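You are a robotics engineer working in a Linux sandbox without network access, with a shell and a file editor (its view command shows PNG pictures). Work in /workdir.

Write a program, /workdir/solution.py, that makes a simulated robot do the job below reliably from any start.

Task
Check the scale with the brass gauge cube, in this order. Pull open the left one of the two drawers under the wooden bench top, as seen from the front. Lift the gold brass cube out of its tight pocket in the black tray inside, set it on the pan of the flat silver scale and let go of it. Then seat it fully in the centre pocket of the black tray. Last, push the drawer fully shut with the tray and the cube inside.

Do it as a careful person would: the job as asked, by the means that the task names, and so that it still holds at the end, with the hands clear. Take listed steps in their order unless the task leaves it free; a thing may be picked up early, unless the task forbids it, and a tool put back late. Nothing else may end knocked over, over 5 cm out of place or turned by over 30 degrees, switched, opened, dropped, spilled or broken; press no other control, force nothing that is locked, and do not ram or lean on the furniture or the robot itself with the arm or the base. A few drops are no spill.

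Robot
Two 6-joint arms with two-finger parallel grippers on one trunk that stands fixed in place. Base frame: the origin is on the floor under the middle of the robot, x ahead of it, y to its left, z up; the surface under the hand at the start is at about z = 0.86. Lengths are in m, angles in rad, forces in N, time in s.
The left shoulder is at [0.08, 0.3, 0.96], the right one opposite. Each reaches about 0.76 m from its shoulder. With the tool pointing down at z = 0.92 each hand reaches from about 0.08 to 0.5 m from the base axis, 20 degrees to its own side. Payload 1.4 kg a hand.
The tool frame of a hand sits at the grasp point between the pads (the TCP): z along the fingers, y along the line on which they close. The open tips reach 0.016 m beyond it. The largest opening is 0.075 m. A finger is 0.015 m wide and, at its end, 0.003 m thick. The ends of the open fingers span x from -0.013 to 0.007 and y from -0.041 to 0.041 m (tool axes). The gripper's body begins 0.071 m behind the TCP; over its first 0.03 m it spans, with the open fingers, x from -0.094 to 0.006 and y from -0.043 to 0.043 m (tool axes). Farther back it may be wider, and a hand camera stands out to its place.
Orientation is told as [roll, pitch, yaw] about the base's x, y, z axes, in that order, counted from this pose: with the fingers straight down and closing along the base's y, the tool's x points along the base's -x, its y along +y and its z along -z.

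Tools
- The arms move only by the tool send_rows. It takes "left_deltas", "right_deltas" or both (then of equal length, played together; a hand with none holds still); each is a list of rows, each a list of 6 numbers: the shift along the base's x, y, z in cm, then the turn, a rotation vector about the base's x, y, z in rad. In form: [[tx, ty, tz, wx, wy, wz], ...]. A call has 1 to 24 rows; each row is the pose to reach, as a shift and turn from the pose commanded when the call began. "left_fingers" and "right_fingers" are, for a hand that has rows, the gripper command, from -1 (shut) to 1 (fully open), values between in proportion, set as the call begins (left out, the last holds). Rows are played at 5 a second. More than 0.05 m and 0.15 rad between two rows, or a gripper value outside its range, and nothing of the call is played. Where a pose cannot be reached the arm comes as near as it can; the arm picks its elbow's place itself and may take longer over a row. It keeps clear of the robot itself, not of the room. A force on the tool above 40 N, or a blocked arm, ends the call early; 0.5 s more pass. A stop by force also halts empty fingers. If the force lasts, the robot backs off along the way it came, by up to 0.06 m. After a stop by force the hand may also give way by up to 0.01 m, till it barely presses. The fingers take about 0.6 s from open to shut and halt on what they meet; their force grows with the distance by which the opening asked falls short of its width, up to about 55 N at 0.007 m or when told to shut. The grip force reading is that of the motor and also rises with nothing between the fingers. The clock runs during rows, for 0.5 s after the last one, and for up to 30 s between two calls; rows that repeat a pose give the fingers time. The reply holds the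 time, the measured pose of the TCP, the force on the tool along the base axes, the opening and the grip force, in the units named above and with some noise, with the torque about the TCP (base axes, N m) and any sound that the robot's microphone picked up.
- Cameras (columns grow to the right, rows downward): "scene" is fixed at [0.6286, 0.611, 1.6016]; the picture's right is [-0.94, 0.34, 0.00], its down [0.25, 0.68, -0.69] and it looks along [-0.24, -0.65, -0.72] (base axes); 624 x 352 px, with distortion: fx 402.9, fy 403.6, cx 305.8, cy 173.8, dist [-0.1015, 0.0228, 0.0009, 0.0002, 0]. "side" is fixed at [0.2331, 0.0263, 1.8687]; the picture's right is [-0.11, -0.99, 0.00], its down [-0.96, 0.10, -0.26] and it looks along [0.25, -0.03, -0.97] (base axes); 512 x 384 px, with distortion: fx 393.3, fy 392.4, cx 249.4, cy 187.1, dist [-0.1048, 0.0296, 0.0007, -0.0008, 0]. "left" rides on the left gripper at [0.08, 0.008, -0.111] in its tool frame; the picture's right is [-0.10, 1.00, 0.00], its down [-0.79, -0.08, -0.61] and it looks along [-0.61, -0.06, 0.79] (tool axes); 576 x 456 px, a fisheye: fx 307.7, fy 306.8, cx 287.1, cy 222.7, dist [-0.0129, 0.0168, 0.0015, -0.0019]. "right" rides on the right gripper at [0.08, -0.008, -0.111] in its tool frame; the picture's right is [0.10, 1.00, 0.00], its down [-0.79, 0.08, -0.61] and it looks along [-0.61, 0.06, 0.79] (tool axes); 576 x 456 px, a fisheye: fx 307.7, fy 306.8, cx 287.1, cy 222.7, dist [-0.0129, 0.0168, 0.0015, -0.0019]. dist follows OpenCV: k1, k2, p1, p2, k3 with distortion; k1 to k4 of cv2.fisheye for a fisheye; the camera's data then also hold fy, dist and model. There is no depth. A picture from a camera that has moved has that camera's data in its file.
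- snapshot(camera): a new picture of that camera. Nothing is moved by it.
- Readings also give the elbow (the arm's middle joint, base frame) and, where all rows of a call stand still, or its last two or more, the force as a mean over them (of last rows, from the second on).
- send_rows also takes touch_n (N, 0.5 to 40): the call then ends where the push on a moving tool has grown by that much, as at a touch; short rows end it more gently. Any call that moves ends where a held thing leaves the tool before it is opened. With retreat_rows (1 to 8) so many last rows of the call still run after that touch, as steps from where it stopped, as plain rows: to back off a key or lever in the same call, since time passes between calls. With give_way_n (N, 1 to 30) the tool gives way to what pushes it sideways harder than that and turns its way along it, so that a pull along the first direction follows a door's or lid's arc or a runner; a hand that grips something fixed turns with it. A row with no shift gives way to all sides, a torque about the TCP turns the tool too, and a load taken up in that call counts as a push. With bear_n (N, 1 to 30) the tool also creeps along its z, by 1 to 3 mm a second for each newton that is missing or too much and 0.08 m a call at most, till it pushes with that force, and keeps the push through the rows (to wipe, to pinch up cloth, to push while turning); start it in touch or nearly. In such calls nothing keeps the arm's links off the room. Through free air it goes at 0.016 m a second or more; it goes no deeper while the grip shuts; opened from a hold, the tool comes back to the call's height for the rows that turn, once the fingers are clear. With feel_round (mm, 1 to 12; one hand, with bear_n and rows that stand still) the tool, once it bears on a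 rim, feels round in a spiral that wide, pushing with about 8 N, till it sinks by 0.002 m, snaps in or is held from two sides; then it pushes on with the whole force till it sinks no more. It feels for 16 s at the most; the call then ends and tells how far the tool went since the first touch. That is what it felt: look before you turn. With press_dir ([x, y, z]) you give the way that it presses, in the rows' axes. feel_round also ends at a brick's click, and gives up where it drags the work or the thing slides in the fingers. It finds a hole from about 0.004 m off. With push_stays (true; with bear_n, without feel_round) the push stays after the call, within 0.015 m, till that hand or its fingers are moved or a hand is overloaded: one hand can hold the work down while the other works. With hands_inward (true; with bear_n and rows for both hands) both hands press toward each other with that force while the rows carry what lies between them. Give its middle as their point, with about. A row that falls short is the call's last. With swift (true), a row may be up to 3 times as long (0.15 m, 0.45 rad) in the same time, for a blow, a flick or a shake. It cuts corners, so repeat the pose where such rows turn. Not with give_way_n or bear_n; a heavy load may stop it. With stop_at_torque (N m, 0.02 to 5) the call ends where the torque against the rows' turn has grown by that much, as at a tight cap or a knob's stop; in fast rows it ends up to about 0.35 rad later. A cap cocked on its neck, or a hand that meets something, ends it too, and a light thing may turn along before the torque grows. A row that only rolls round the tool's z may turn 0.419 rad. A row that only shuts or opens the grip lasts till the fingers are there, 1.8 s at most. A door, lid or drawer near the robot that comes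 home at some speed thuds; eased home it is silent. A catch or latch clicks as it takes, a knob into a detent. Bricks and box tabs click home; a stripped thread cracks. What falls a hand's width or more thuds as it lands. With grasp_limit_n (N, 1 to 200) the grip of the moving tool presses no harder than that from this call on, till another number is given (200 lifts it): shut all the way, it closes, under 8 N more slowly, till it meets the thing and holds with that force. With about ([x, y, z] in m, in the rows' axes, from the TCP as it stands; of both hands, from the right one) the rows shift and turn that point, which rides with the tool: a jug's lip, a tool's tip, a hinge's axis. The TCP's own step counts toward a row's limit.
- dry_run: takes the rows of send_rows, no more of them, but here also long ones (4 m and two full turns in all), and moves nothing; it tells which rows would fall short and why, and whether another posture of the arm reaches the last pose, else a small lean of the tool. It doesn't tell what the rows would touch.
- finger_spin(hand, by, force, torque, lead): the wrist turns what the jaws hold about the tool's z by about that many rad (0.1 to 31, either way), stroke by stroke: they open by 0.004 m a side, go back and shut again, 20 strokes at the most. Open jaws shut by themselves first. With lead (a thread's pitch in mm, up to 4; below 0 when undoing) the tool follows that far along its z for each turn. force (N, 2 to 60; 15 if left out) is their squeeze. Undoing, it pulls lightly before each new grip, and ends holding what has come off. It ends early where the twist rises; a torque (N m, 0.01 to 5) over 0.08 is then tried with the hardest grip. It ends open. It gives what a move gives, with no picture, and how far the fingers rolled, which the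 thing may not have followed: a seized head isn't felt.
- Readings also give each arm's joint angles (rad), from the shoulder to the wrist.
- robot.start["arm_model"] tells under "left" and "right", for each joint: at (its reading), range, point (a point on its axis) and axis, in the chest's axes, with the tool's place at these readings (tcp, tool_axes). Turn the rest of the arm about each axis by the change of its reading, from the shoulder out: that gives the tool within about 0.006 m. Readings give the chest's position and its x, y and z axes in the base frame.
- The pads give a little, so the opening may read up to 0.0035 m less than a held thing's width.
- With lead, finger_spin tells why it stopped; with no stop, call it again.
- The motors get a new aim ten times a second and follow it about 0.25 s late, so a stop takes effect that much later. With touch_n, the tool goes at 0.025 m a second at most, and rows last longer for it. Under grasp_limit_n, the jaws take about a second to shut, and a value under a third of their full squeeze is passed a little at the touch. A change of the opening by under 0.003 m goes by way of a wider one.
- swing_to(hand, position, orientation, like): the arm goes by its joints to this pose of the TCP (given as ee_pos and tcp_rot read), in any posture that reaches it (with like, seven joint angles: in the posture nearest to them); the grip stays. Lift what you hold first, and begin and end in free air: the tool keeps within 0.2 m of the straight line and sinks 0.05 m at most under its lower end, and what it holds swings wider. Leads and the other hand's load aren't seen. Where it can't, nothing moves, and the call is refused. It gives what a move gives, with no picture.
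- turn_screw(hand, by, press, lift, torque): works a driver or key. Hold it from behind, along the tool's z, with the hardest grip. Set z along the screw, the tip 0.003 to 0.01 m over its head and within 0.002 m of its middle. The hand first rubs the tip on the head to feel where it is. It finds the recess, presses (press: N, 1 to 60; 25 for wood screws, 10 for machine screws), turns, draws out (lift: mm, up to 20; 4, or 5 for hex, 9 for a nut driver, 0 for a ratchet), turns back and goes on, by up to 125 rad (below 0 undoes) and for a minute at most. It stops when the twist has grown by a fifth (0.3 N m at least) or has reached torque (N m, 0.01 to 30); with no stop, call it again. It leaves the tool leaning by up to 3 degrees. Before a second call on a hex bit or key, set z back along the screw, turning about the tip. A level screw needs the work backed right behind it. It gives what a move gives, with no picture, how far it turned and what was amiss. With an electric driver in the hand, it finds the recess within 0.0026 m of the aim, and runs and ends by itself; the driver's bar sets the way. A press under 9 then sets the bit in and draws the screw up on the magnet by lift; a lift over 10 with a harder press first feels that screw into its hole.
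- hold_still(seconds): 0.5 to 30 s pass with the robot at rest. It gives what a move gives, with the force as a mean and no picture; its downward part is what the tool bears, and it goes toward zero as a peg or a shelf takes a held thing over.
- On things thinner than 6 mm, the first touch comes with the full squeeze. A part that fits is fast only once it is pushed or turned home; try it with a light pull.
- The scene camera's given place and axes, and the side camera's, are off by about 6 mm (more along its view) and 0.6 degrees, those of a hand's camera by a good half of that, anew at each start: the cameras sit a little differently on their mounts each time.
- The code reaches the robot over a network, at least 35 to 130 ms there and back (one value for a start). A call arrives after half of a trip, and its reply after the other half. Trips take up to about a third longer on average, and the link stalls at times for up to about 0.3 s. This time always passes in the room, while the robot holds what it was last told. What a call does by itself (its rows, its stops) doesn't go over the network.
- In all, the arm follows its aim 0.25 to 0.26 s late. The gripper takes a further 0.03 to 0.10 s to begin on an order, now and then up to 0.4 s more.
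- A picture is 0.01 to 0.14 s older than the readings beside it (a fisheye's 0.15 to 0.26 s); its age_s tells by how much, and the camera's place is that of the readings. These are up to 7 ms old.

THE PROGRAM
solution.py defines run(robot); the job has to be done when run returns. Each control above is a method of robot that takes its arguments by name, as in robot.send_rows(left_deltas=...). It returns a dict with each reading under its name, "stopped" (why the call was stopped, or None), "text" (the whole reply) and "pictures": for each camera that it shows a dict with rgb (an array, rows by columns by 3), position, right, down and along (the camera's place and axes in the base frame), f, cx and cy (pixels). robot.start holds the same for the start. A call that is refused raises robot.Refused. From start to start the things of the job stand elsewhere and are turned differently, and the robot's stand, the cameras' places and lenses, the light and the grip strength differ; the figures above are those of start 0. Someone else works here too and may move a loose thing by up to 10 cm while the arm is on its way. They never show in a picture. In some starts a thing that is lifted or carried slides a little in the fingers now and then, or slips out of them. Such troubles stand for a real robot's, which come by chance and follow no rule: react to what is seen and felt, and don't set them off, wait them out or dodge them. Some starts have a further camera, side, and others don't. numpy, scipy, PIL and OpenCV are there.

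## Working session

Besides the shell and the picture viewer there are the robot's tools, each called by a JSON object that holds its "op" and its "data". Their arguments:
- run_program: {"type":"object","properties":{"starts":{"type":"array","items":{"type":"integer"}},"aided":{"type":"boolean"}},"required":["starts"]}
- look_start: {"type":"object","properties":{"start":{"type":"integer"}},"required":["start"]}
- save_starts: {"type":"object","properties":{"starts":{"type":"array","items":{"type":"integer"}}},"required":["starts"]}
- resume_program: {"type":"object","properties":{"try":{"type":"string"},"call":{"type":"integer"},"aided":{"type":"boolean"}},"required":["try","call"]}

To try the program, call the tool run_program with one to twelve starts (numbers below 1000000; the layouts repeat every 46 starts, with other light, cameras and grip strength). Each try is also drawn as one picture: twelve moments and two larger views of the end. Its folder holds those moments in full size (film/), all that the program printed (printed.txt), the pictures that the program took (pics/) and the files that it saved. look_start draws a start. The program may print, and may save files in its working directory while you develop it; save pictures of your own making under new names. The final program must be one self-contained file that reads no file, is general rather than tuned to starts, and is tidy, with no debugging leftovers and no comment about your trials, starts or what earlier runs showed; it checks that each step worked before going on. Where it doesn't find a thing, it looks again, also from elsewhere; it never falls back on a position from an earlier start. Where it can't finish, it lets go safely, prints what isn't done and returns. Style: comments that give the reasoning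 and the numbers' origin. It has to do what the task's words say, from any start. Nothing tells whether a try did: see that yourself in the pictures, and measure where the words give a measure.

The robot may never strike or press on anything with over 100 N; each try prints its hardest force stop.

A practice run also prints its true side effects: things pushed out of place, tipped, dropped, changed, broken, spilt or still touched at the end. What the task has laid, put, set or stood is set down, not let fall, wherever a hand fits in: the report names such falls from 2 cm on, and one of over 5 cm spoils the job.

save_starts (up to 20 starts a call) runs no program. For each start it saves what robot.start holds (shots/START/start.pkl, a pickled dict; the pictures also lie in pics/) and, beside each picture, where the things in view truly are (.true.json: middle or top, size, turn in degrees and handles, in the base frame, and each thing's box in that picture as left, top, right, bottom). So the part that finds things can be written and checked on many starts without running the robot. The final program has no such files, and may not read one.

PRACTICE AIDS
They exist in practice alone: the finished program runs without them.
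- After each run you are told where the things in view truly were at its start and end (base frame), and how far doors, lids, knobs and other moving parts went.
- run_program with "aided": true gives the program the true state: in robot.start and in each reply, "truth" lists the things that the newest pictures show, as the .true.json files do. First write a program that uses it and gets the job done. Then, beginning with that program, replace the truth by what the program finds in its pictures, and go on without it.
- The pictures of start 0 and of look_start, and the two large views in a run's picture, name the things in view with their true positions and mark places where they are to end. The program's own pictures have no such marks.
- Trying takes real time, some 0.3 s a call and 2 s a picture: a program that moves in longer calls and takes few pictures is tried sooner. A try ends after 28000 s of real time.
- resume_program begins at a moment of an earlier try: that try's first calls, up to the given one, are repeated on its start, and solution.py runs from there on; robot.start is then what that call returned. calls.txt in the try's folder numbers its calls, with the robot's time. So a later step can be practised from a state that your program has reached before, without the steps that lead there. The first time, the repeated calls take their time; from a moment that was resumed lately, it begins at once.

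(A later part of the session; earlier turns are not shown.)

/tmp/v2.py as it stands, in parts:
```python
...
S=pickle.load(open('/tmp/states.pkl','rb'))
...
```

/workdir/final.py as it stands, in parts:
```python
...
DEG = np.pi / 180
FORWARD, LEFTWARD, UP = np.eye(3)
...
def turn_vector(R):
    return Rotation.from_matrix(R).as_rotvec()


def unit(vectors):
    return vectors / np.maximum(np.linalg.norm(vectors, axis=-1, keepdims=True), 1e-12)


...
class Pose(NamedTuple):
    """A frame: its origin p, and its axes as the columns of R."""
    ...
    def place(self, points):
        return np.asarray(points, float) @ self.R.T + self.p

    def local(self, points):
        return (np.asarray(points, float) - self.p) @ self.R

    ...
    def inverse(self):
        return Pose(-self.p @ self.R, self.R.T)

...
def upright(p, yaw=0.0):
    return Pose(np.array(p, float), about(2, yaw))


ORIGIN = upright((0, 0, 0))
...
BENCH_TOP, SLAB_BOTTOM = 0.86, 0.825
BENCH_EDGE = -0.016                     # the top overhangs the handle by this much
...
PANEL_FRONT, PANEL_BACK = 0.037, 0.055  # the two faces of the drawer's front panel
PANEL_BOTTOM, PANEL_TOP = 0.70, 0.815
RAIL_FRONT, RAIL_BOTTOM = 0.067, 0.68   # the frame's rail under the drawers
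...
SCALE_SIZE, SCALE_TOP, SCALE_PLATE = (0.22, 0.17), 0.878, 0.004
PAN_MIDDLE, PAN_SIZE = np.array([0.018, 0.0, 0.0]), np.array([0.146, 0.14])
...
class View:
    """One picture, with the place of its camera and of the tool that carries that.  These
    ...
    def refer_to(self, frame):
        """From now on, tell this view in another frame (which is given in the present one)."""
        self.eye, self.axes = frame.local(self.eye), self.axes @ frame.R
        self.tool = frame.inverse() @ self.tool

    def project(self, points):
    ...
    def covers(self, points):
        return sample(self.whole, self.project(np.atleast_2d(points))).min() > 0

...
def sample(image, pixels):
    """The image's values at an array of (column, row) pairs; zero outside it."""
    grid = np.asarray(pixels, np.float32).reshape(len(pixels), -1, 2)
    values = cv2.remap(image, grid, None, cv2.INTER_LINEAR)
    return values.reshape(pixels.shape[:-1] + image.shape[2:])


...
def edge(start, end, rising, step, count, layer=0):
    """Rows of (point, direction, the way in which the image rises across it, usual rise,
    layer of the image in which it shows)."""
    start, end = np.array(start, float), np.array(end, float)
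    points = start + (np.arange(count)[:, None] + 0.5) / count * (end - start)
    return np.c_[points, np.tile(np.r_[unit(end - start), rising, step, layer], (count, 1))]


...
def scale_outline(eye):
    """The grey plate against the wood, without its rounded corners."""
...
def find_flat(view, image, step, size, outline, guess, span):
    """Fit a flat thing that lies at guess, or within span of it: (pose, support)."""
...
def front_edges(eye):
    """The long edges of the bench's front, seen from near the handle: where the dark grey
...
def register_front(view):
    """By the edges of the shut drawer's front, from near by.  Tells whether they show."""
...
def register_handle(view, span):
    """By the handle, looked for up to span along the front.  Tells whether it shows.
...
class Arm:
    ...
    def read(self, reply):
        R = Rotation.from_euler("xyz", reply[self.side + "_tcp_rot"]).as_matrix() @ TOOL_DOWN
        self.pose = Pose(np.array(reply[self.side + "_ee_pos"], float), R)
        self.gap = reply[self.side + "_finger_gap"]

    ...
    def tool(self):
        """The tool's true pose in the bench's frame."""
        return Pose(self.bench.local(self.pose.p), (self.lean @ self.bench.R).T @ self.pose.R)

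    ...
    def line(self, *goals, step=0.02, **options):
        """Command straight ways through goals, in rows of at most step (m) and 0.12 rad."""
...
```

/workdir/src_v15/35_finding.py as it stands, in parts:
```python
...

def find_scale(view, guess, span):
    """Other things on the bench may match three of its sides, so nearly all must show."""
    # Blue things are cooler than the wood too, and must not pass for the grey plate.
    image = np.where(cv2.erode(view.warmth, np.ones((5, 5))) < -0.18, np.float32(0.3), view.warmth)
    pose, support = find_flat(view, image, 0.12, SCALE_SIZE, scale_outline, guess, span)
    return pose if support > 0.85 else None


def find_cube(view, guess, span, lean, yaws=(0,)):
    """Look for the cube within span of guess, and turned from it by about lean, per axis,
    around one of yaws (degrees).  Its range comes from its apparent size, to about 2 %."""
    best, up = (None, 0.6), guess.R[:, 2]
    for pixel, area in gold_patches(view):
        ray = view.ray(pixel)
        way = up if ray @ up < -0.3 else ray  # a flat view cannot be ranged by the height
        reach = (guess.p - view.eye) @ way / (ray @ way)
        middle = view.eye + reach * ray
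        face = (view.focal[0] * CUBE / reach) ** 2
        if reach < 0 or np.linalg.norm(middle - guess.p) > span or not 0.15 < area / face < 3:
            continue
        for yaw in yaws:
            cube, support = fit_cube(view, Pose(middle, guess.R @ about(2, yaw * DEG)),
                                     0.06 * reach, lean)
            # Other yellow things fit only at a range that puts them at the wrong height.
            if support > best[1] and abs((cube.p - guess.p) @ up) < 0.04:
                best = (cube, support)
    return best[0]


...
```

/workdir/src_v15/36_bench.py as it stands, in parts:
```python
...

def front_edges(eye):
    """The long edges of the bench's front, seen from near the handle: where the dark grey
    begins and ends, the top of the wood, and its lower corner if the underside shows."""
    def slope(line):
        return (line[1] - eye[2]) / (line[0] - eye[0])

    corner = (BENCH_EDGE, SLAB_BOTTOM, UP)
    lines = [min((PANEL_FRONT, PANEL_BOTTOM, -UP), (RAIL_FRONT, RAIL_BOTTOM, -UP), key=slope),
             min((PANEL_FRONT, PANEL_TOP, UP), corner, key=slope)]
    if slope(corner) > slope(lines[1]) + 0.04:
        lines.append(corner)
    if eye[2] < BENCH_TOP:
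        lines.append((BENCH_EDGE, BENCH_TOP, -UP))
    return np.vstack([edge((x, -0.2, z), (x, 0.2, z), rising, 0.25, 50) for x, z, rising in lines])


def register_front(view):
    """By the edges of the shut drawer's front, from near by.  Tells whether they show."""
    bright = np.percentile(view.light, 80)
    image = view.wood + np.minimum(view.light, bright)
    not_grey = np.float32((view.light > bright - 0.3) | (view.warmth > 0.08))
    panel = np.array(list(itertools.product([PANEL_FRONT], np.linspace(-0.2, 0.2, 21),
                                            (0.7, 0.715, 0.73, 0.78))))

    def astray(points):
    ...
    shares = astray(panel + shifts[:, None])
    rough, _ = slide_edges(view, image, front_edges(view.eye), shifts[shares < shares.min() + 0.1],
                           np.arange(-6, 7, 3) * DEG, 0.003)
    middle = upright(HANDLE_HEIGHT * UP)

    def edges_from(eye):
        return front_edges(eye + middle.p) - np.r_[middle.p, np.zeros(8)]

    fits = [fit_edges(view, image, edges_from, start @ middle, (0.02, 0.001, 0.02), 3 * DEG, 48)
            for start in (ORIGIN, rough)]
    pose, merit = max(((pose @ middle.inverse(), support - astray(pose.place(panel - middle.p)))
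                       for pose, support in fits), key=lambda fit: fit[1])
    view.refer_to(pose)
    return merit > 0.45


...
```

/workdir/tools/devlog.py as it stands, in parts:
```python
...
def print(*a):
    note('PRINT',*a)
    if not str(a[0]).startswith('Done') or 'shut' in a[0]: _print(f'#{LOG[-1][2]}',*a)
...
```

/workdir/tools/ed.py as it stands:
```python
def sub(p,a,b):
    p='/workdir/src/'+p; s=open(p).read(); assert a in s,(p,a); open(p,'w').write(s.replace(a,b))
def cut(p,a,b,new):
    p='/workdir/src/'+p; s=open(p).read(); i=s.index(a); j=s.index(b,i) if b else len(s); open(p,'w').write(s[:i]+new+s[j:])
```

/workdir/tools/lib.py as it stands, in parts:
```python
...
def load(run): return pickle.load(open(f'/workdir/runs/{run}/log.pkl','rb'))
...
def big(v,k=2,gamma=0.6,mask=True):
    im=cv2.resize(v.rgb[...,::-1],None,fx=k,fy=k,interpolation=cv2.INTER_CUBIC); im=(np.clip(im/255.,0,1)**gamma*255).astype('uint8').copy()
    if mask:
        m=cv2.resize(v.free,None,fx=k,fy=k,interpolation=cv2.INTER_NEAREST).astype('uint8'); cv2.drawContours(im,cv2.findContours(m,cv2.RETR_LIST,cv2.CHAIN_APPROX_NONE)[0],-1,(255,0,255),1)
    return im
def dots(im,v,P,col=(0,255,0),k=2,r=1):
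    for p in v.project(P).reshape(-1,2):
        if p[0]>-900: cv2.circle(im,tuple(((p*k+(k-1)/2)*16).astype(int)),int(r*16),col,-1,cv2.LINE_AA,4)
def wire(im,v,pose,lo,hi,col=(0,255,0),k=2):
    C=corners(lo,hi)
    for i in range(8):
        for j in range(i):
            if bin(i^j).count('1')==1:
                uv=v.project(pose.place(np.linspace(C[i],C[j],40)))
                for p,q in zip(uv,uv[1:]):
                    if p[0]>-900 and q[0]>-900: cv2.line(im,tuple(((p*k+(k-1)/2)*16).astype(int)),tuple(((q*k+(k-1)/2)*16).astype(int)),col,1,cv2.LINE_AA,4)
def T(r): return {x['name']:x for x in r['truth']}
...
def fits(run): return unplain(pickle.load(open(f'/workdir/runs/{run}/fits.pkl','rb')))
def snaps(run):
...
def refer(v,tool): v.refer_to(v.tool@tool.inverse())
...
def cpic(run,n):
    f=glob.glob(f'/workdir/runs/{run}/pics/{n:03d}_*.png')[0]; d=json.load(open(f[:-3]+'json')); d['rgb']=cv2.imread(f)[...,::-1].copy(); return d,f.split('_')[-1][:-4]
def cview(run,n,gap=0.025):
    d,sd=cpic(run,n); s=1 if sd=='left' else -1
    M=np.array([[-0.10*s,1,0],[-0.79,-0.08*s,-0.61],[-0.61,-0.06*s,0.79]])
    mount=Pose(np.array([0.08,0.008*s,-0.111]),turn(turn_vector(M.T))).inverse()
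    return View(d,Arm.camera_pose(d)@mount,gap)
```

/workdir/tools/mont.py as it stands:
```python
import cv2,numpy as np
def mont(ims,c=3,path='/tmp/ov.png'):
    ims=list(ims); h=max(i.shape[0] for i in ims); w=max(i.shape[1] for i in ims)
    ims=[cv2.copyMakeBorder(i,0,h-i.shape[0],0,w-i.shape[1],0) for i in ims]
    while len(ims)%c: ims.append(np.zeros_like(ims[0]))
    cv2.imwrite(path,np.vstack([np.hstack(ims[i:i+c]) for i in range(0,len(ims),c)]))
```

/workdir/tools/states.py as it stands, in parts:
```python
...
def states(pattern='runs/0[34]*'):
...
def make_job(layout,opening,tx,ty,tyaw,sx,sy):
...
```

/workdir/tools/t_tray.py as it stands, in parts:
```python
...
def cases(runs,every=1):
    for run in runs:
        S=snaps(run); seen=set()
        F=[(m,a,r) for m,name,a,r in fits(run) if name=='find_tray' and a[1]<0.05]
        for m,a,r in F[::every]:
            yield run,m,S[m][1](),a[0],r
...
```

View /tmp/ov.png

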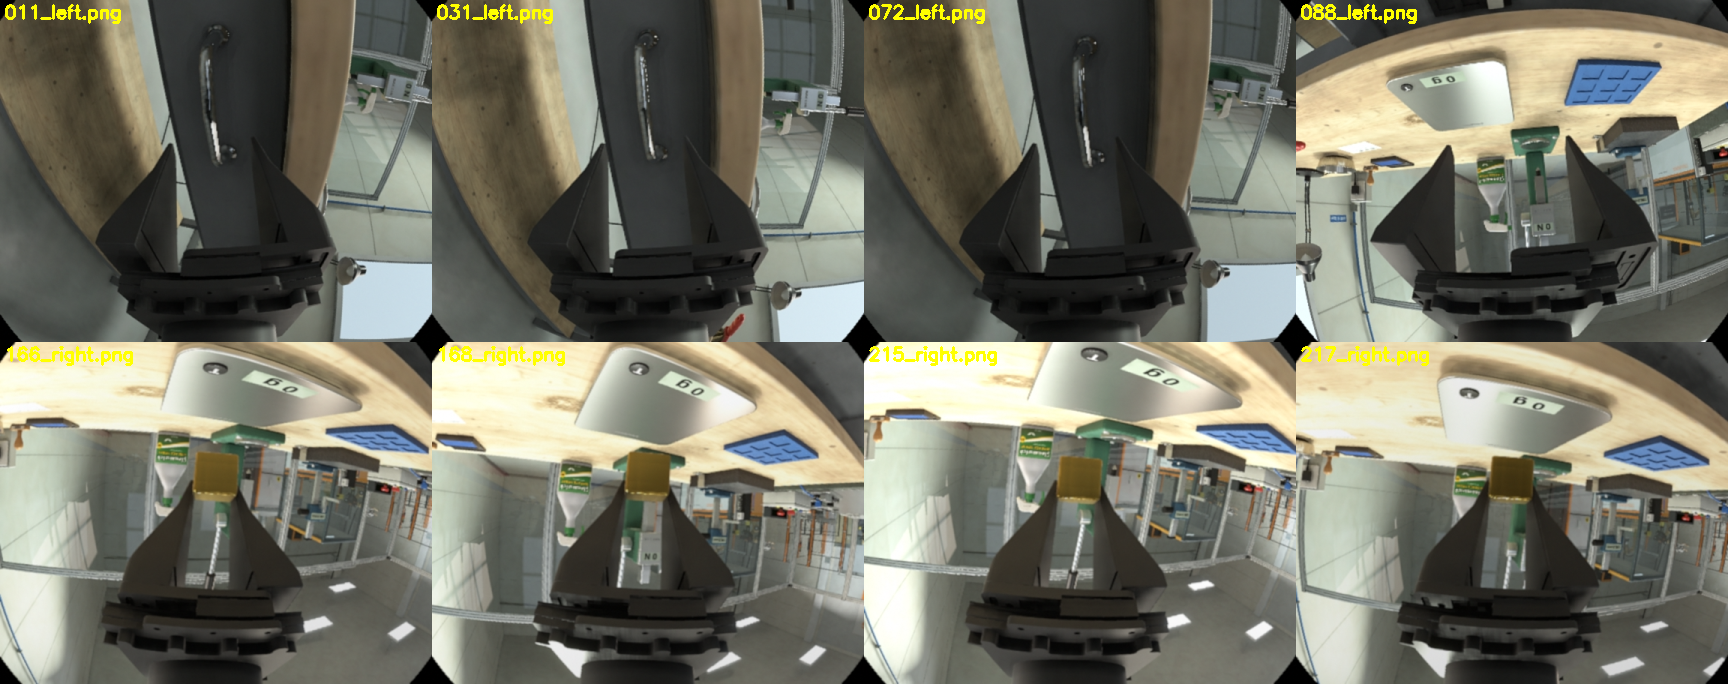

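```bash
cd /workdir && cat > /tmp/t_sc.py <<'E'
exec(open('/workdir/tools/lib.py').read())
run='063_start1120'; ims=[]
for n in (88,166,168,170,215,217,254,256,293,295,330,332,334,336):
    v=cview(run,n); guess=upright([0.75,0,SCALE_TOP],0)
    image = np.where(cv2.erode(v.warmth, np.ones((5, 5))) < -0.18, np.float32(0.3), v.warmth)
    pose,sup=find_flat(v,image,0.12,SCALE_SIZE,scale_outline,guess,0.14)
    print(n,'support',round(sup,2),'pose',pose.p.round(3),(turn_vector(pose.R)/DEG).round(1),'dz',round(SCALE_TOP+pose.local(v.tool.p)[2]-v.tool.p[2],3),'dxy',(guess.place(pose.local(v.tool.p))-v.tool.p)[:2].round(3))
    if n in (166,215):
        im=big(v,2,1.0); dots(im,v,pose.place(scale_outline(pose.local(v.eye))[:,:3]),(255,0,0),2,1.5)
        w=cv2.resize(np.uint8(np.clip(v.warmth*800+80,0,255)),None,fx=2,fy=2)
        ims.append(np.hstack([im[:300,350:1100],np.dstack([w]*3)[:300,350:1100]]))
cv2.imwrite('/tmp/ov.png',np.vstack(ims))
E
python3 /tmp/t_sc.py
```

```text
88 support 1.0 pose [ 0.747 -0.007  0.863] [ 2.7  2.5 -4. ] dz 0.002 dxy [-0.01 -0.  ]
166 support 0.84 pose [ 0.765 -0.001  0.874] [ 2.5  1.7 -0.6] dz 0.003 dxy [-0.017  0.004]
168 support 0.95 pose [ 0.759 -0.     0.871] [ 2.2  2.5 -1. ] dz 0.003 dxy [-0.014  0.003]
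170 support 0.97 pose [ 0.759 -0.     0.871] [ 2.3  2.5 -0.9] dz 0.003 dxy [-0.014  0.003]
215 support 0.78 pose [0.764 0.002 0.874] [ 2.9  1.7 -0.1] dz 0.004 dxy [-0.017  0.003]
217 support 0.86 pose [ 0.762 -0.002  0.87 ] [ 1.6  1.9 -0.8] dz 0.004 dxy [-0.015  0.003]
254 support 0.81 pose [ 0.763 -0.001  0.875] [ 2.2  1.8 -0.1] dz 0.002 dxy [-0.016  0.004]
256 support 0.79 pose [ 0.772 -0.003  0.869] [ 2.5 -0.9 -0.2] dz 0.012 dxy [-0.02   0.007]
293 support 0.77 pose [ 0.761 -0.001  0.874] [ 2.1  2.2 -0.2] dz 0.002 dxy [-0.015  0.004]
295 support 0.72 pose [ 0.773 -0.003  0.871] [ 2.2 -2.5  0.4] dz 0.014 dxy [-0.019  0.008]
330 support 0.84 pose [ 0.763 -0.     0.876] [ 2.2  0.7 -0.5] dz 0.003 dxy [-0.014  0.003]
332 support 0.96 pose [ 0.763 -0.002  0.87 ] [ 1.4  1.6 -0.9] dz 0.004 dxy [-0.015  0.002]
334 support 0.68 pose [0.763 0.001 0.873] [ 2.8  1.8 -0. ] dz 0.005 dxy [-0.017  0.004]
336 support 0.89 pose [ 0.75  -0.003  0.876] [ 0.   3.7 -0.2] dz -0.005 dxy [-0.006  0.002]
```

View /tmp/ov.png

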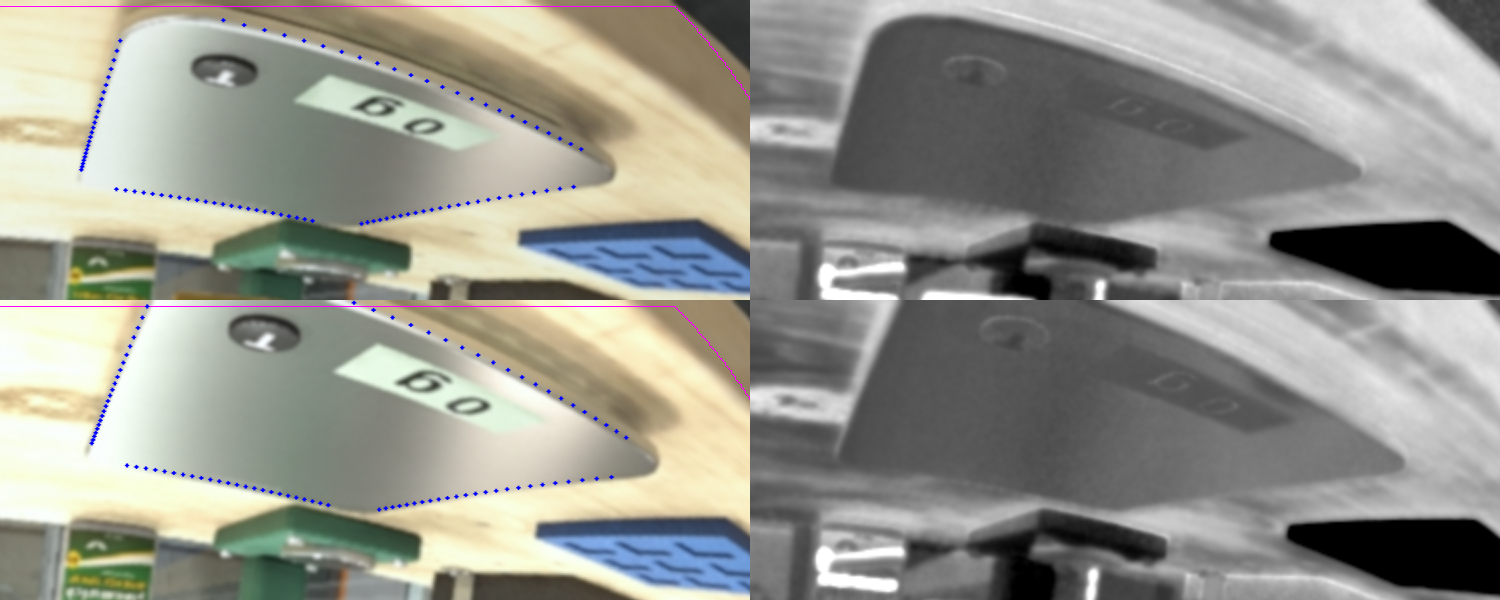

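```bash
cd /workdir && cat > /tmp/t_sc2.py <<'E'
import os
exec(open('/workdir/tools/lib.py').read())
part=int(sys.argv[1]); rnd=np.random.default_rng(part); out=[]
runs=[os.path.basename(os.path.dirname(f)) for f in sorted(glob.glob('/workdir/runs/0[3-6]*/fits.pkl'))][-70:]
t0=time.time()
for run in runs[part::2]:
    try: S=snaps(run); F=fits(run)
    except Exception as e: continue
    for k,(m,name,a,r,ta,tb) in enumerate([f for f in F if f[1]=='find_scale' and f[2][1]>0][:3]):
        v=S[m][1](); refer(v,ta); guess,span=a[0],a[1]
        image = np.where(cv2.erode(v.warmth, np.ones((5, 5))) < -0.18, np.float32(0.3), v.warmth)
        if r is None: 
            p,s=find_flat(v,image,0.12,SCALE_SIZE,scale_outline,guess,span); out.append(('miss',run,m,s,np.linalg.norm((p.p-guess.p)[:2]),0)); continue
        p,s=find_flat(v,image,0.12,SCALE_SIZE,scale_outline,r,0); out.append(('true',run,m,s,np.linalg.norm((r.p-guess.p)[:2]) if span<0.2 else 0,0))
        for d,sp in ((rnd.uniform(0.04,0.1),0.14),(rnd.uniform(0.04,0.1),0),(rnd.uniform(0.3,0.45),0.14)):
            an=rnd.uniform(0,6.3) if d<0.2 else rnd.choice([-1.57,1.57])
            g=upright([*(r.p[:2]+d*np.array([np.cos(an),np.sin(an)])),SCALE_TOP],r.yaw)
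            if not v.covers(g.p) or (d>0.2 and k): continue
            p,s=find_flat(v,image,0.12,SCALE_SIZE,scale_outline,g,sp)
            out.append(('far' if d>0.2 else 'moved' if sp else 'moved0',run,m,s,np.linalg.norm((p.p-g.p)[:2]),np.linalg.norm(p.p-r.p)))
    if time.time()-t0>500: break
pickle.dump(out,open(f'/tmp/sc{part}.pkl','wb'))
E
export OMP_NUM_THREADS=1 OPENBLAS_NUM_THREADS=1; python3 /tmp/t_sc2.py 0 & python3 /tmp/t_sc2.py 1; wait; python3 - <<'E'
import pickle,numpy as np
o=pickle.load(open('/tmp/sc0.pkl','rb'))+pickle.load(open('/tmp/sc1.pkl','rb'))
t=np.array([x[3:] for x in o if x[0]=='true']); print('true',len(t),np.percentile(t[:,0],[0,5,25,50]).round(2),'shift',np.percentile(t[:,1],[50,90,100]).round(3))
print('miss',[(x[1],x[2],round(x[3],2),round(x[4],3)) for x in o if x[0]=='miss'])
for k in ('moved','moved0','far'):
    a=np.array([x[3:] for x in o if x[0]==k]); f=a[a[:,2]>0.015]; print(k,len(a),'false',len(f),'near guess: top supports',np.sort(f[f[:,1]<0.03,0])[-8:].round(2),'elsewhere',np.sort(f[f[:,1]>=0.03,0])[-8:].round(2))
E
```

```text
true 109 [0.81 0.93 1.   1.  ] shift [0.001 0.014 0.026]
miss [('061_start1077', 43, 0.78, np.float64(0.005))]
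moved 107 false 0 near guess: top supports [] elsewhere []
moved0 103 false 97 near guess: top supports [0.76 0.76 0.77 0.81 0.81 0.84 0.86 0.88] elsewhere [0.76 0.77 0.8  0.82 0.84 0.86 0.87 0.93]
far 29 false 29 near guess: top supports [0.42 0.53 0.56 0.57 0.58 0.59] elsewhere [0.66 0.67 0.68 0.68 0.72 0.75 0.75 0.78]
```

```bash
cd /workdir && cat > /tmp/t_sc.py <<'E'
exec(open('/workdir/tools/lib.py').read())
run='063_start1120'; cases=[(n,cview(run,n),upright([0.75,0,SCALE_TOP],0)) for n in (166,215,217,254,256,293,295,330,334,336)]
S=snaps('061_start1077'); f=[f for f in fits('061_start1077') if f[0]==43 and f[1]=='find_scale'][0]; v=S[43][1](); refer(v,f[4]); cases.append((43,v,f[2][0]))
for n,v,guess in cases:
    s=''
    for gain in (0,1):
        w=v.warmth*(1+gain*np.clip((v.rgb[...,0]-220)/30,0,1))
        image = np.where(cv2.erode(v.warmth, np.ones((5, 5))) < -0.18, np.float32(0.3), w)
        pose,sup=find_flat(v,image,0.12,SCALE_SIZE,scale_outline,guess,0.14)
        s+=f' | {sup:.2f} {((guess.place(pose.local(v.tool.p))-v.tool.p)*1000).round()}'
    print(n,s)
E
python3 /tmp/t_sc.py
```

```text
166  | 0.84 [-17.   4.   3.] | 0.96 [-13.   4.   2.]
215  | 0.78 [-17.   3.   4.] | 1.00 [-13.   4.   1.]
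217  | 0.86 [-15.   3.   4.] | 0.88 [-15.   2.   3.]
254  | 0.81 [-16.   4.   2.] | 1.00 [-11.   4.   1.]
256  | 0.79 [-20.   7.  12.] | 1.00 [-10.   5.   2.]
293  | 0.77 [-15.   4.   2.] | 0.93 [-12.   5.   1.]
295  | 0.72 [-19.   8.  14.] | 1.00 [-10.   5.   1.]
330  | 0.84 [-14.   3.   3.] | 1.00 [-11.   4.   0.]
334  | 0.68 [-17.   4.   5.] | 0.82 [-13.   2.  -3.]
336  | 0.89 [-6.  2. -5.] | 0.89 [-13.   5.   5.]
43  | 0.78 [ 3.  2. -2.] | 0.93 [ 6.  4. -6.]
```

```bash
cd /workdir && python3 - <<'E'
exec(open('tools/ed.py').read())
cut('35_finding.py','def find_scale(','def find_cube(','''def find_scale(view, guess, span):
    """Other things on the bench may match three of its sides, so nearly all must show,
    unless a search has found nothing better than a fit where it was expected."""
    # Overexposed wood, its red cut off at 255, is left with about half its warmth.
    image = view.warmth * (1 + np.clip((view.rgb[..., 0] - 220) / 30, 0, 1))
    # Blue things are cooler than the wood too, and must not pass for the grey plate.
    image[cv2.erode(view.warmth, np.ones((5, 5))) < -0.18] = 0.3
    pose, support = find_flat(view, image, 0.12, SCALE_SIZE, scale_outline, guess, span)
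    expected = span and np.linalg.norm((pose.p - guess.p)[:2]) < 0.025
    return pose if support > (0.7 if expected else 0.85) else None


''')
E
sed -i 's/image = np.where(cv2.erode(v.warmth, np.ones((5, 5))) < -0.18, np.float32(0.3), v.warmth)/image = np.where(cv2.erode(v.warmth, np.ones((5, 5))) < -0.18, np.float32(0.3), v.warmth*(1+np.clip((v.rgb[...,0]-220)\/30,0,1)))/; s/if span<0.2 else 0,0))/if span<0.2 else 0,np.linalg.norm(p.local(v.tool.p)-r.local(v.tool.p))))/' /tmp/t_sc2.py
export OMP_NUM_THREADS=1 OPENBLAS_NUM_THREADS=1; python3 /tmp/t_sc2.py 0 & python3 /tmp/t_sc2.py 1; wait; python3 - <<'E'
import pickle,numpy as np
o=pickle.load(open('/tmp/sc0.pkl','rb'))+pickle.load(open('/tmp/sc1.pkl','rb'))
t=np.array([x[3:] for x in o if x[0]=='true']); print('true',len(t),np.percentile(t[:,0],[0,5,25,50]).round(2),'tool differs',np.percentile(t[:,2],[50,90,97,100]).round(4))
print('miss',[(x[1],x[2],round(x[3],2),round(x[4],3)) for x in o if x[0]=='miss'])
for k in ('moved','moved0','far'):
    a=np.array([x[3:] for x in o if x[0]==k]); f=a[a[:,2]>0.015]; print(k,len(a),'false',len(f),'near guess: top supports',np.sort(f[f[:,1]<0.025,0])[-8:].round(2),'elsewhere',np.sort(f[f[:,1]>=0.025,0])[-8:].round(2))
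E
```

```text
true 109 [0.89 0.93 1.   1.  ] tool differs [0.0013 0.0053 0.0067 0.0108]
miss [('061_start1077', 43, 0.93, np.float64(0.009))]
moved 107 false 0 near guess: top supports [] elsewhere []
moved0 103 false 96 near guess: top supports [0.66 0.7  0.74 0.75 0.76 0.77 0.86 0.88] elsewhere [0.76 0.77 0.78 0.83 0.84 0.86 0.92 0.99]
far 29 false 29 near guess: top supports [0.42 0.5  0.58 0.59 0.59 0.66] elsewhere [0.72 0.72 0.73 0.75 0.8  0.81 0.83 0.84]
```

```bash
cd /workdir && cat > /tmp/t_sc3.py <<'E'
import os
exec(open('/workdir/tools/lib.py').read())
part=int(sys.argv[1]); out=[]
runs=[os.path.basename(os.path.dirname(f)) for f in sorted(glob.glob('/workdir/runs/0[3-6]*/fits.pkl'))][-90:]
for run in runs[part::2]:
    try: S=snaps(run); F=fits(run)
    except Exception as e: continue
    for m,name,a,r,ta,tb in F:
        if name!='find_scale' or r is None: continue
        cs=[f for f in F if f[0]==m and f[1]=='find_cube' and f[3] is not None]
        tr={x['name']:x for x in S[m][2].get('truth',[])}
        if not cs or 'brass cube' not in tr or 'parts scale pan' not in tr: continue
        pan=tr['parts scale pan']; true=upright(pan['top'],(pan['yaw']+90)*DEG).local(tr['brass cube']['centre'])+PAN_MIDDLE
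        v=S[m][1](); refer(v,ta); cube=v.tool.place(cs[0][4].local(cs[0][3].p)); sight=unit(cube-v.eye); row=[]
        for gain in (0,0.5,1):
            w=v.warmth*(1+gain*np.clip((v.rgb[...,0]-220)/30,0,1))
            image = np.where(cv2.erode(v.warmth, np.ones((5, 5))) < -0.18, np.float32(0.3), w)
            p,s=find_flat(v,image,0.12,SCALE_SIZE,scale_outline,a[0],a[1])
            e=p.place(true)-cube; row+=[s,np.linalg.norm(np.cross(e,sight)),e@sight]
        out.append(row+[np.mean(sample(v.rgb[...,0],v.project(r.place(scale_outline(r.local(v.eye))[:,:3]*1.15)))>240)])
pickle.dump(out,open(f'/tmp/sc{part}.pkl','wb'))
E
export OMP_NUM_THREADS=1 OPENBLAS_NUM_THREADS=1; python3 /tmp/t_sc3.py 0 & python3 /tmp/t_sc3.py 1; wait; python3 - <<'E'
import pickle,numpy as np
o=np.array(pickle.load(open('/tmp/sc0.pkl','rb'))+pickle.load(open('/tmp/sc1.pkl','rb')))
for lab,a in (('all',o),('clipped',o[o[:,-1]>0.5])):
  print(lab,len(a))
  for i,g in enumerate((0,.5,1)):
    print(' ',g,'support',np.percentile(a[:,3*i],[0,5,25]).round(2),'across mm',(np.percentile(a[:,3*i+1],[50,90,99])*1000).round(1),'along',(np.percentile(a[:,3*i+2],[2,10,50,90,98])*1000).round(1))
E
```

```text
all 359
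  0 support [0.78 0.89 0.96] across mm [1.7 3.  5.1] along [-3.4 -0.4  2.4  6.4  8. ]
  0.5 support [0.83 0.89 0.96] across mm [1.6 3.  5.3] along [-3.4 -0.7  2.2  5.9  8.2]
  1 support [0.81 0.89 0.96] across mm [1.6 3.  4.7] along [-3.4 -0.8  2.   5.8  8. ]
clipped 22
  0 support [0.82 0.83 0.94] across mm [1.7 2.9 4.4] along [-4.6  0.1  4.2  6.8  7.5]
  0.5 support [0.83 0.89 0.95] across mm [1.3 2.9 6.3] along [-6.2 -0.5  2.7  5.7  7. ]
  1 support [0.81 0.9  0.95] across mm [1.3 3.2 6.7] along [-7.6 -1.   1.4  4.5  4.8]
```

```bash
cd /workdir && cat > /tmp/t_h.py <<'E'
exec(open('/workdir/tools/states.py').read())
run='063_start1120'; job=make_job(1120%46,0.4,-200,0,0,130,-190); B=job.arms[0].bench; print(B.p,B.yaw)
ims=[]
for n in (8,11,29,31,66,69,72):
    v=cview(run,n,0.05); v.refer_to(B); t0=v.tool
    ok=register_front(v); ok2=register_handle(v,0.15)
    print(n,ok,ok2,'tool',(t0.p*1000).round(),'err',((v.tool.p-t0.p)*1000).round(),'lean',(turn_vector(t0.R@v.tool.R.T)/DEG).round(1))
    if n in (11,31,72):
        im=big(v,2,0.6); dots(im,v,front_edges(v.eye)[:,:3],(0,255,0),2); wire(im,v,ORIGIN,(0,-.064,.752),(.037,.064,.764),(0,0,255),2); ims.append(im[:700,350:1000])
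cv2.imwrite('/tmp/ov.png',cv2.resize(np.hstack(ims),None,fx=.8,fy=.8,interpolation=cv2.INTER_AREA))
E
python3 /tmp/t_h.py; grep -h "handle err" runs/0[3-6]*/log.txt | python3 -c "
import sys,re,numpy as np
a=np.array([[float(x) for x in re.findall(r'-?\d+\.\d*',l)] for l in sys.stdin]); print(len(a)); print(np.percentile(a,[0,1,5,50,95,99,100],axis=0).round(1))"
```

```text
[0.626 0.184 0.   ] -0.0
8 True True tool [-99.  -6. 793.] err [ 23. -32.   4.] lean [ 3.7 -4.6 -2.7]
11 True True tool [-53.   3. 775.] err [ 0. -9.  5.] lean [ 3.9 -1.1 -1.6]
29 True True tool [-95. -21. 793.] err [25.  6.  2.] lean [ 4.4 -4.9 -1.9]
31 True True tool [-71. -14. 773.] err [ 6. -3.  5.] lean [ 3.8 -2.2 -2.2]
66 True True tool [-92. -12. 788.] err [ 23. -22.   2.] lean [ 4.6 -3.6 -1.1]
69 True True tool [-111.   20.  778.] err [  2. -11.   7.] lean [ 4.  -1.1 -2. ]
72 True True tool [-67.  11. 770.] err [ 3. -8.  7.] lean [ 4.  -2.3 -1.2]
194
[[-26.  -33.  -29.   -1.   -9.3 -10.   -3.4]
 [-23.1 -29.  -21.4  -1.   -7.9  -7.9  -2.9]
 [-16.  -18.  -16.4  -0.5  -4.7  -3.8  -2.2]
 [  0.    1.   -6.    0.   -0.4  -0.4  -0. ]
 [ 12.3  32.3  12.    1.    5.1   2.7   2.5]
 [ 24.   41.   17.    1.    6.5   4.1   4.3]
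 [ 38.   49.   24.    1.5   6.8   4.7   4.6]]
```

View /tmp/ov.png

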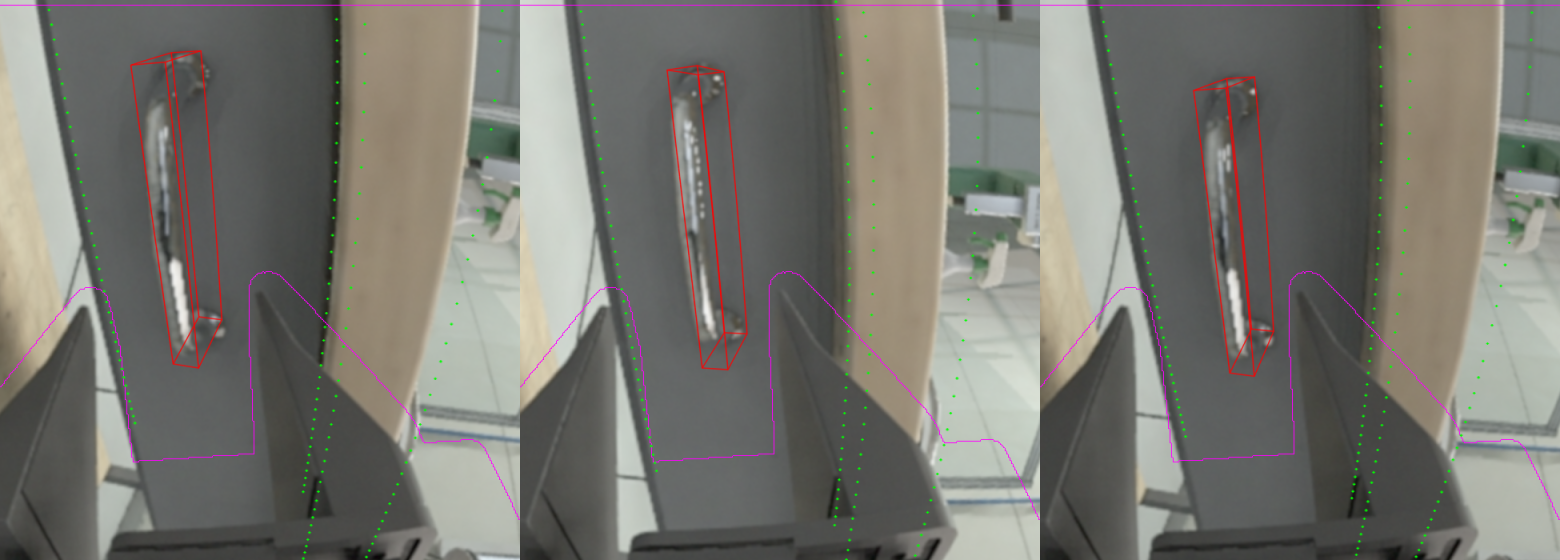

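```bash
cd /workdir && cat > /tmp/t_h.py <<'E'
exec(open('/workdir/tools/states.py').read())
run='063_start1120'; job=make_job(1120%46,0.4,-200,0,0,130,-190); B=job.arms[0].bench
ims=[]
for n in (8,31):
    v=cview(run,n,0.05); v.refer_to(B); t0=v.tool
    ok=register_front(v)
    print(n,ok,'tool',(t0.p*1000).round(),'err',((v.tool.p-t0.p)*1000).round(),'lean',(turn_vector(t0.R@v.tool.R.T)/DEG).round(1))
    im=big(v,2,0.6); dots(im,v,front_edges(v.eye)[:,:3],(0,255,0),2); ims.append(im[:600,400:950])
    image=v.wood+np.minimum(v.light,np.percentile(v.light,80)); w=cv2.resize(np.uint8(np.clip((image-6.3)*90,0,255)),None,fx=2,fy=2); ims.append(np.dstack([w]*3)[:600,400:950])
cv2.imwrite('/tmp/ov.png',cv2.resize(np.hstack(ims),None,fx=.75,fy=.75,interpolation=cv2.INTER_AREA))
E
python3 /tmp/t_h.py
```

```text
8 True tool [-99.  -6. 793.] err [23.  7. 14.] lean [ 3.7 -4.6 -2.7]
31 True tool [-71. -14. 773.] err [ 6.  6. 15.] lean [ 3.8 -2.2 -2.2]
```

View /tmp/ov.png

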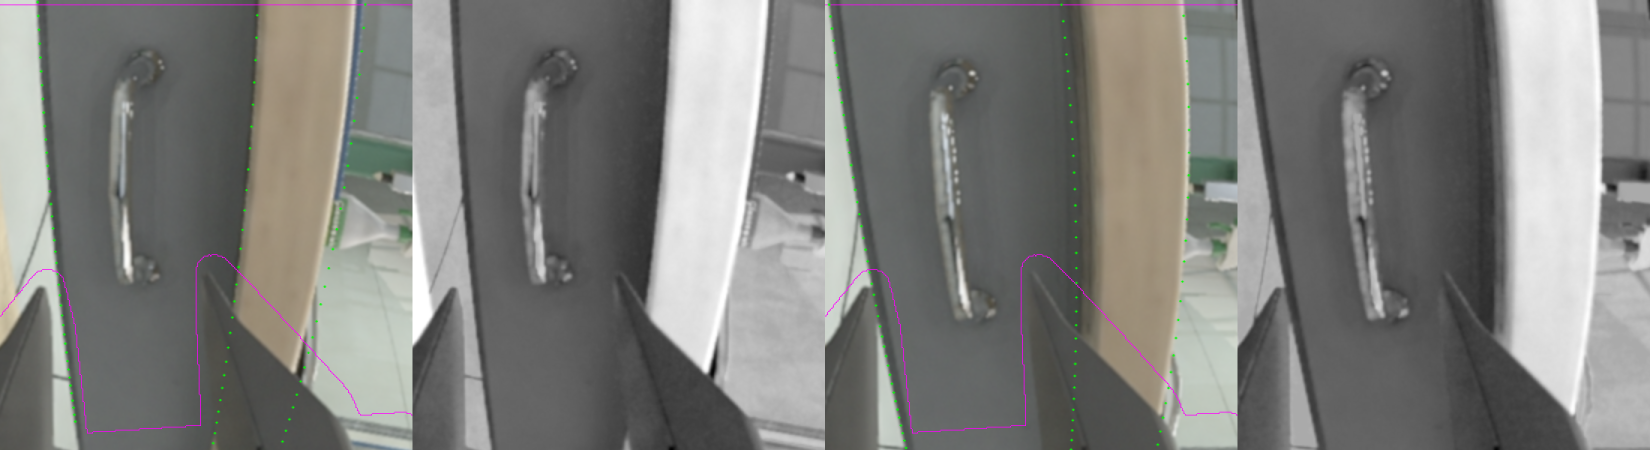

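```bash
cd /workdir && cat > /tmp/mk_h.py <<'E'
exec(open('/workdir/tools/states.py').read())
out=[]
for f in sorted(glob.glob('/workdir/runs/0[3-6]*/fits.pkl')):
    run=f.split('/')[-2]
    try: L=load(run); F=fits(run); S=snaps(run)
    except Exception: continue
    d={x['name']:x for x in L[0][4].get('truth',[])}.get('left inspection bench drawer')
    if d is None or d.get('now',0)>0.002: continue
    h=np.array(d['handles'][0] if not isinstance(d['handles'][0],dict) else d['handles'][0]['centre'],float); a=np.array(d['axis'],float)
    B=upright([h[0],h[1],0],np.arctan2(-a[1],-a[0]))
    for m,name,a,r,ta,tb in F:
        if name=='register_front':
            v=S[m][1](); out.append((run,m,list(S[m][2]['pictures'].values())[0],tuple(v.tool),tuple(B),tuple(ta)))
B=upright([0.626,0.184,0])
for n in (8,11,29,31,66,69,72):
    v=cview('063_start1120',n); out.append(('063_start1120',n,cpic('063_start1120',n)[0],tuple(v.tool),tuple(B),tuple(B.inverse()@v.tool)))
pickle.dump(out,open('/tmp/hv.pkl','wb')); print(len(out))
E
python3 /tmp/mk_h.py
cat > /tmp/t_h2.py <<'E'
exec(open('/workdir/tools/lib.py').read())
src=open('/workdir/src/36_bench.py').read(); V=sys.argv[1]
if 'B' in V: src=src.replace('rising, 0.25, 50)','rising, 1.0 if x == BENCH_EDGE else 0.25, 50)')
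if 'b' in V: src=src.replace('rising, 0.25, 50)','rising, 0.6, 50)')
if 'C' in V: src=src.replace('min((PANEL_FRONT, PANEL_TOP, UP), corner, key=slope)','corner')
if 'L' in V: src=src.replace('(0.02, 0.001, 0.02), 3 * DEG, 48)','(0.02, 0.001, 0.02), 2 * DEG, 48)')
exec(src); out=[]; prev=None
for run,m,pic,tool,B,ta in pickle.load(open('/tmp/hv.pkl','rb')):
    v=View(pic,Pose(*tool),0.05); t0=Pose(*B).inverse()@v.tool
    if prev and prev[0]==run and m-prev[1]<6: refer(v,Pose(t0.p+prev[2],prev[3].T@t0.R)); near=1
    else: refer(v,Pose(*ta)); near=0
    ok=register_front(v); t1=v.tool; ok2=register_handle(v,0.15)
    e=v.tool.p-t0.p; lean=t0.R@v.tool.R.T
    out.append((run,m,near,ok and ok2,e[0]*1000,(v.tool.p-t1.p)[2]*1000,turn_vector(lean)[1]/DEG,(e-prev[2])[0]*1000 if near else 0)); prev=(run,m,e,lean)
a=np.array([o[2:] for o in out],float); n=a[a[:,0]==1]; f=a[a[:,0]==0]; P=lambda x:np.percentile(abs(x),[50,90,97,100]).round(1)
print(V,'fails',int((a[:,1]==0).sum()),'far x',P(f[:,2]),'near x',P(n[:,2]),'diff',P(n[:,5]),'zshift',P(a[:,3]),'pitch',P(a[:,4]),'\n   ',[(o[0][9:],o[1],round(o[4])) for o in out if (o[2] and abs(o[4])>14) or not o[3]],[round(o[4]) for o in out[-7:]])
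E
export OMP_NUM_THREADS=1 OPENBLAS_NUM_THREADS=1; time (for p in "A B" "BC bC"; do for v in $p; do python3 /tmp/t_h2.py $v & done; wait; done)
```

```text
121
B fails 0 far x [ 7.7 15.3 24.9 29.6] near x [ 7.7 18.2 24.9 37. ] diff [ 1.4  7.4 19.5 27.2] zshift [ 3.  7. 10. 17.] pitch [ 1.4  3.9  9.2 17.2] 
    [('32', 9, -25), ('33', 9, -19), ('38', 10, 24), ('40', 9, -17), ('38', 10, 22), ('1019', 10, 17), ('1050', 9, 37), ('1052', 9, -17), ('1052', 12, -16), ('1068', 11, -18), ('1069', 12, 29), ('1120', 69, 23)] [6, 12, 15, 7, 11, 23, 4]
A fails 0 far x [ 6.3 14.4 20.6 23.8] near x [ 7.1 15.7 19.2 24.6] diff [ 1.3  3.8 10.7 25.5] zshift [ 3.   5.   9.4 13. ] pitch [1.3 3.8 4.9 9.9] 
    [('32', 9, -25), ('33', 9, -19), ('40', 9, -18), ('1019', 10, 16), ('1052', 9, -16), ('1052', 12, -16), ('1068', 11, 23), ('1069', 9, 15), ('1069', 12, 14), ('1120', 11, 17)] [6, 17, 15, 7, 1, -1, 3]
bC fails 0 far x [ 7.3 15.1 17.1 25.1] near x [ 6.7 13.8 18.1 24.9] diff [ 1.4  5.3  8.4 22.4] zshift [ 3.  8. 10. 13.] pitch [1.5 4.3 5.4 6.7] 
    [('31', 8, 14), ('32', 9, -25), ('33', 9, -19), ('40', 9, -17), ('1052', 9, -17), ('1052', 12, -16), ('1068', 11, -18)] [8, 1, 7, 4, 6, 6, 4]
BC fails 0 far x [ 7.6 14.9 17.2 25.3] near x [ 6.4 13.7 17.6 24.8] diff [ 1.4  5.2  8.  22.8] zshift [ 3.  8. 10. 13.] pitch [1.4 4.4 5.4 6.6] 
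    [('32', 9, -25), ('33', 9, -19), ('40', 9, -18), ('1052', 9, -17), ('1052', 12, -16), ('1068', 11, -18)] [8, 1, 8, 4, 6, 6, 4]
real	0m51.748s
user	1m37.744s
sys	0m4.357s
```

```bash
cd /workdir && python3 - <<'E'
exec(open('tools/ed.py').read())
cut('36_bench.py','def front_edges(','def register_front(','''def front_edges(eye):
    """The long edges of the bench's front, seen from near the handle: the lower end of the
    dark grey, which the panel or the rail behind it makes, and both edges of the wood."""
    def slope(line):
        return (line[1] - eye[2]) / (line[0] - eye[0])

    lines = [min((PANEL_FRONT, PANEL_BOTTOM, -UP), (RAIL_FRONT, RAIL_BOTTOM, -UP), key=slope),
             (BENCH_EDGE, SLAB_BOTTOM, UP)]
    if eye[2] < BENCH_TOP:
        lines.append((BENCH_EDGE, BENCH_TOP, -UP))
    return np.vstack([edge((x, -0.2, z), (x, 0.2, z), rising, 0.6, 50) for x, z, rising in lines])


''')
E
cat > /tmp/t_h3.py <<'E'
exec(open('/workdir/tools/lib.py').read())
ims=[]; prev=None
for run,m,pic,tool,B,ta in pickle.load(open('/tmp/hv.pkl','rb')):
    if not (run=='061_start1068' and m<12 or run=='038_start32'): continue
    v=View(pic,Pose(*tool),0.05); t0=Pose(*B).inverse()@v.tool
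    if prev and prev[0]==run and m-prev[1]<6: refer(v,Pose(t0.p+prev[2],prev[3].T@t0.R))
    else: refer(v,Pose(*ta))
    register_front(v); im=big(v,2,0.6); dots(im,v,front_edges(v.eye)[:,:3],(0,255,0),2,1.4); wire(im,v,ORIGIN,(0,-.064,.752),(.037,.064,.764),(0,0,255),2); ims.append(im[:640,150:1000])
    register_handle(v,0.15); e=v.tool.p-t0.p; lean=t0.R@v.tool.R.T; prev=(run,m,e,lean); print(run,m,(e*1000).round(),(turn_vector(lean)/DEG).round(1),v.eye)
cv2.imwrite('/tmp/ov.png',cv2.resize(np.vstack([np.hstack(ims[:2]),np.hstack(ims[2:4])]),None,fx=.7,fy=.7,interpolation=cv2.INTER_AREA))
E
python3 /tmp/t_h3.py
```

```text
038_start32 6 [-25.  10.   1.] [-0.6  1.4  2.3] [-0.2313 -0.0777  0.7638]
038_start32 9 [-25.  10.   4.] [-0.6  2.   1.9] [-0.1563 -0.0795  0.7612]
061_start1068 8 [-1. -9. 14.] [ 1.3 -0.7 -0.3] [-0.225   0.0828  0.8263]
061_start1068 11 [-18.  -9.  10.] [ 1.3  3.3 -0.5] [-0.1955  0.0854  0.7707]
```

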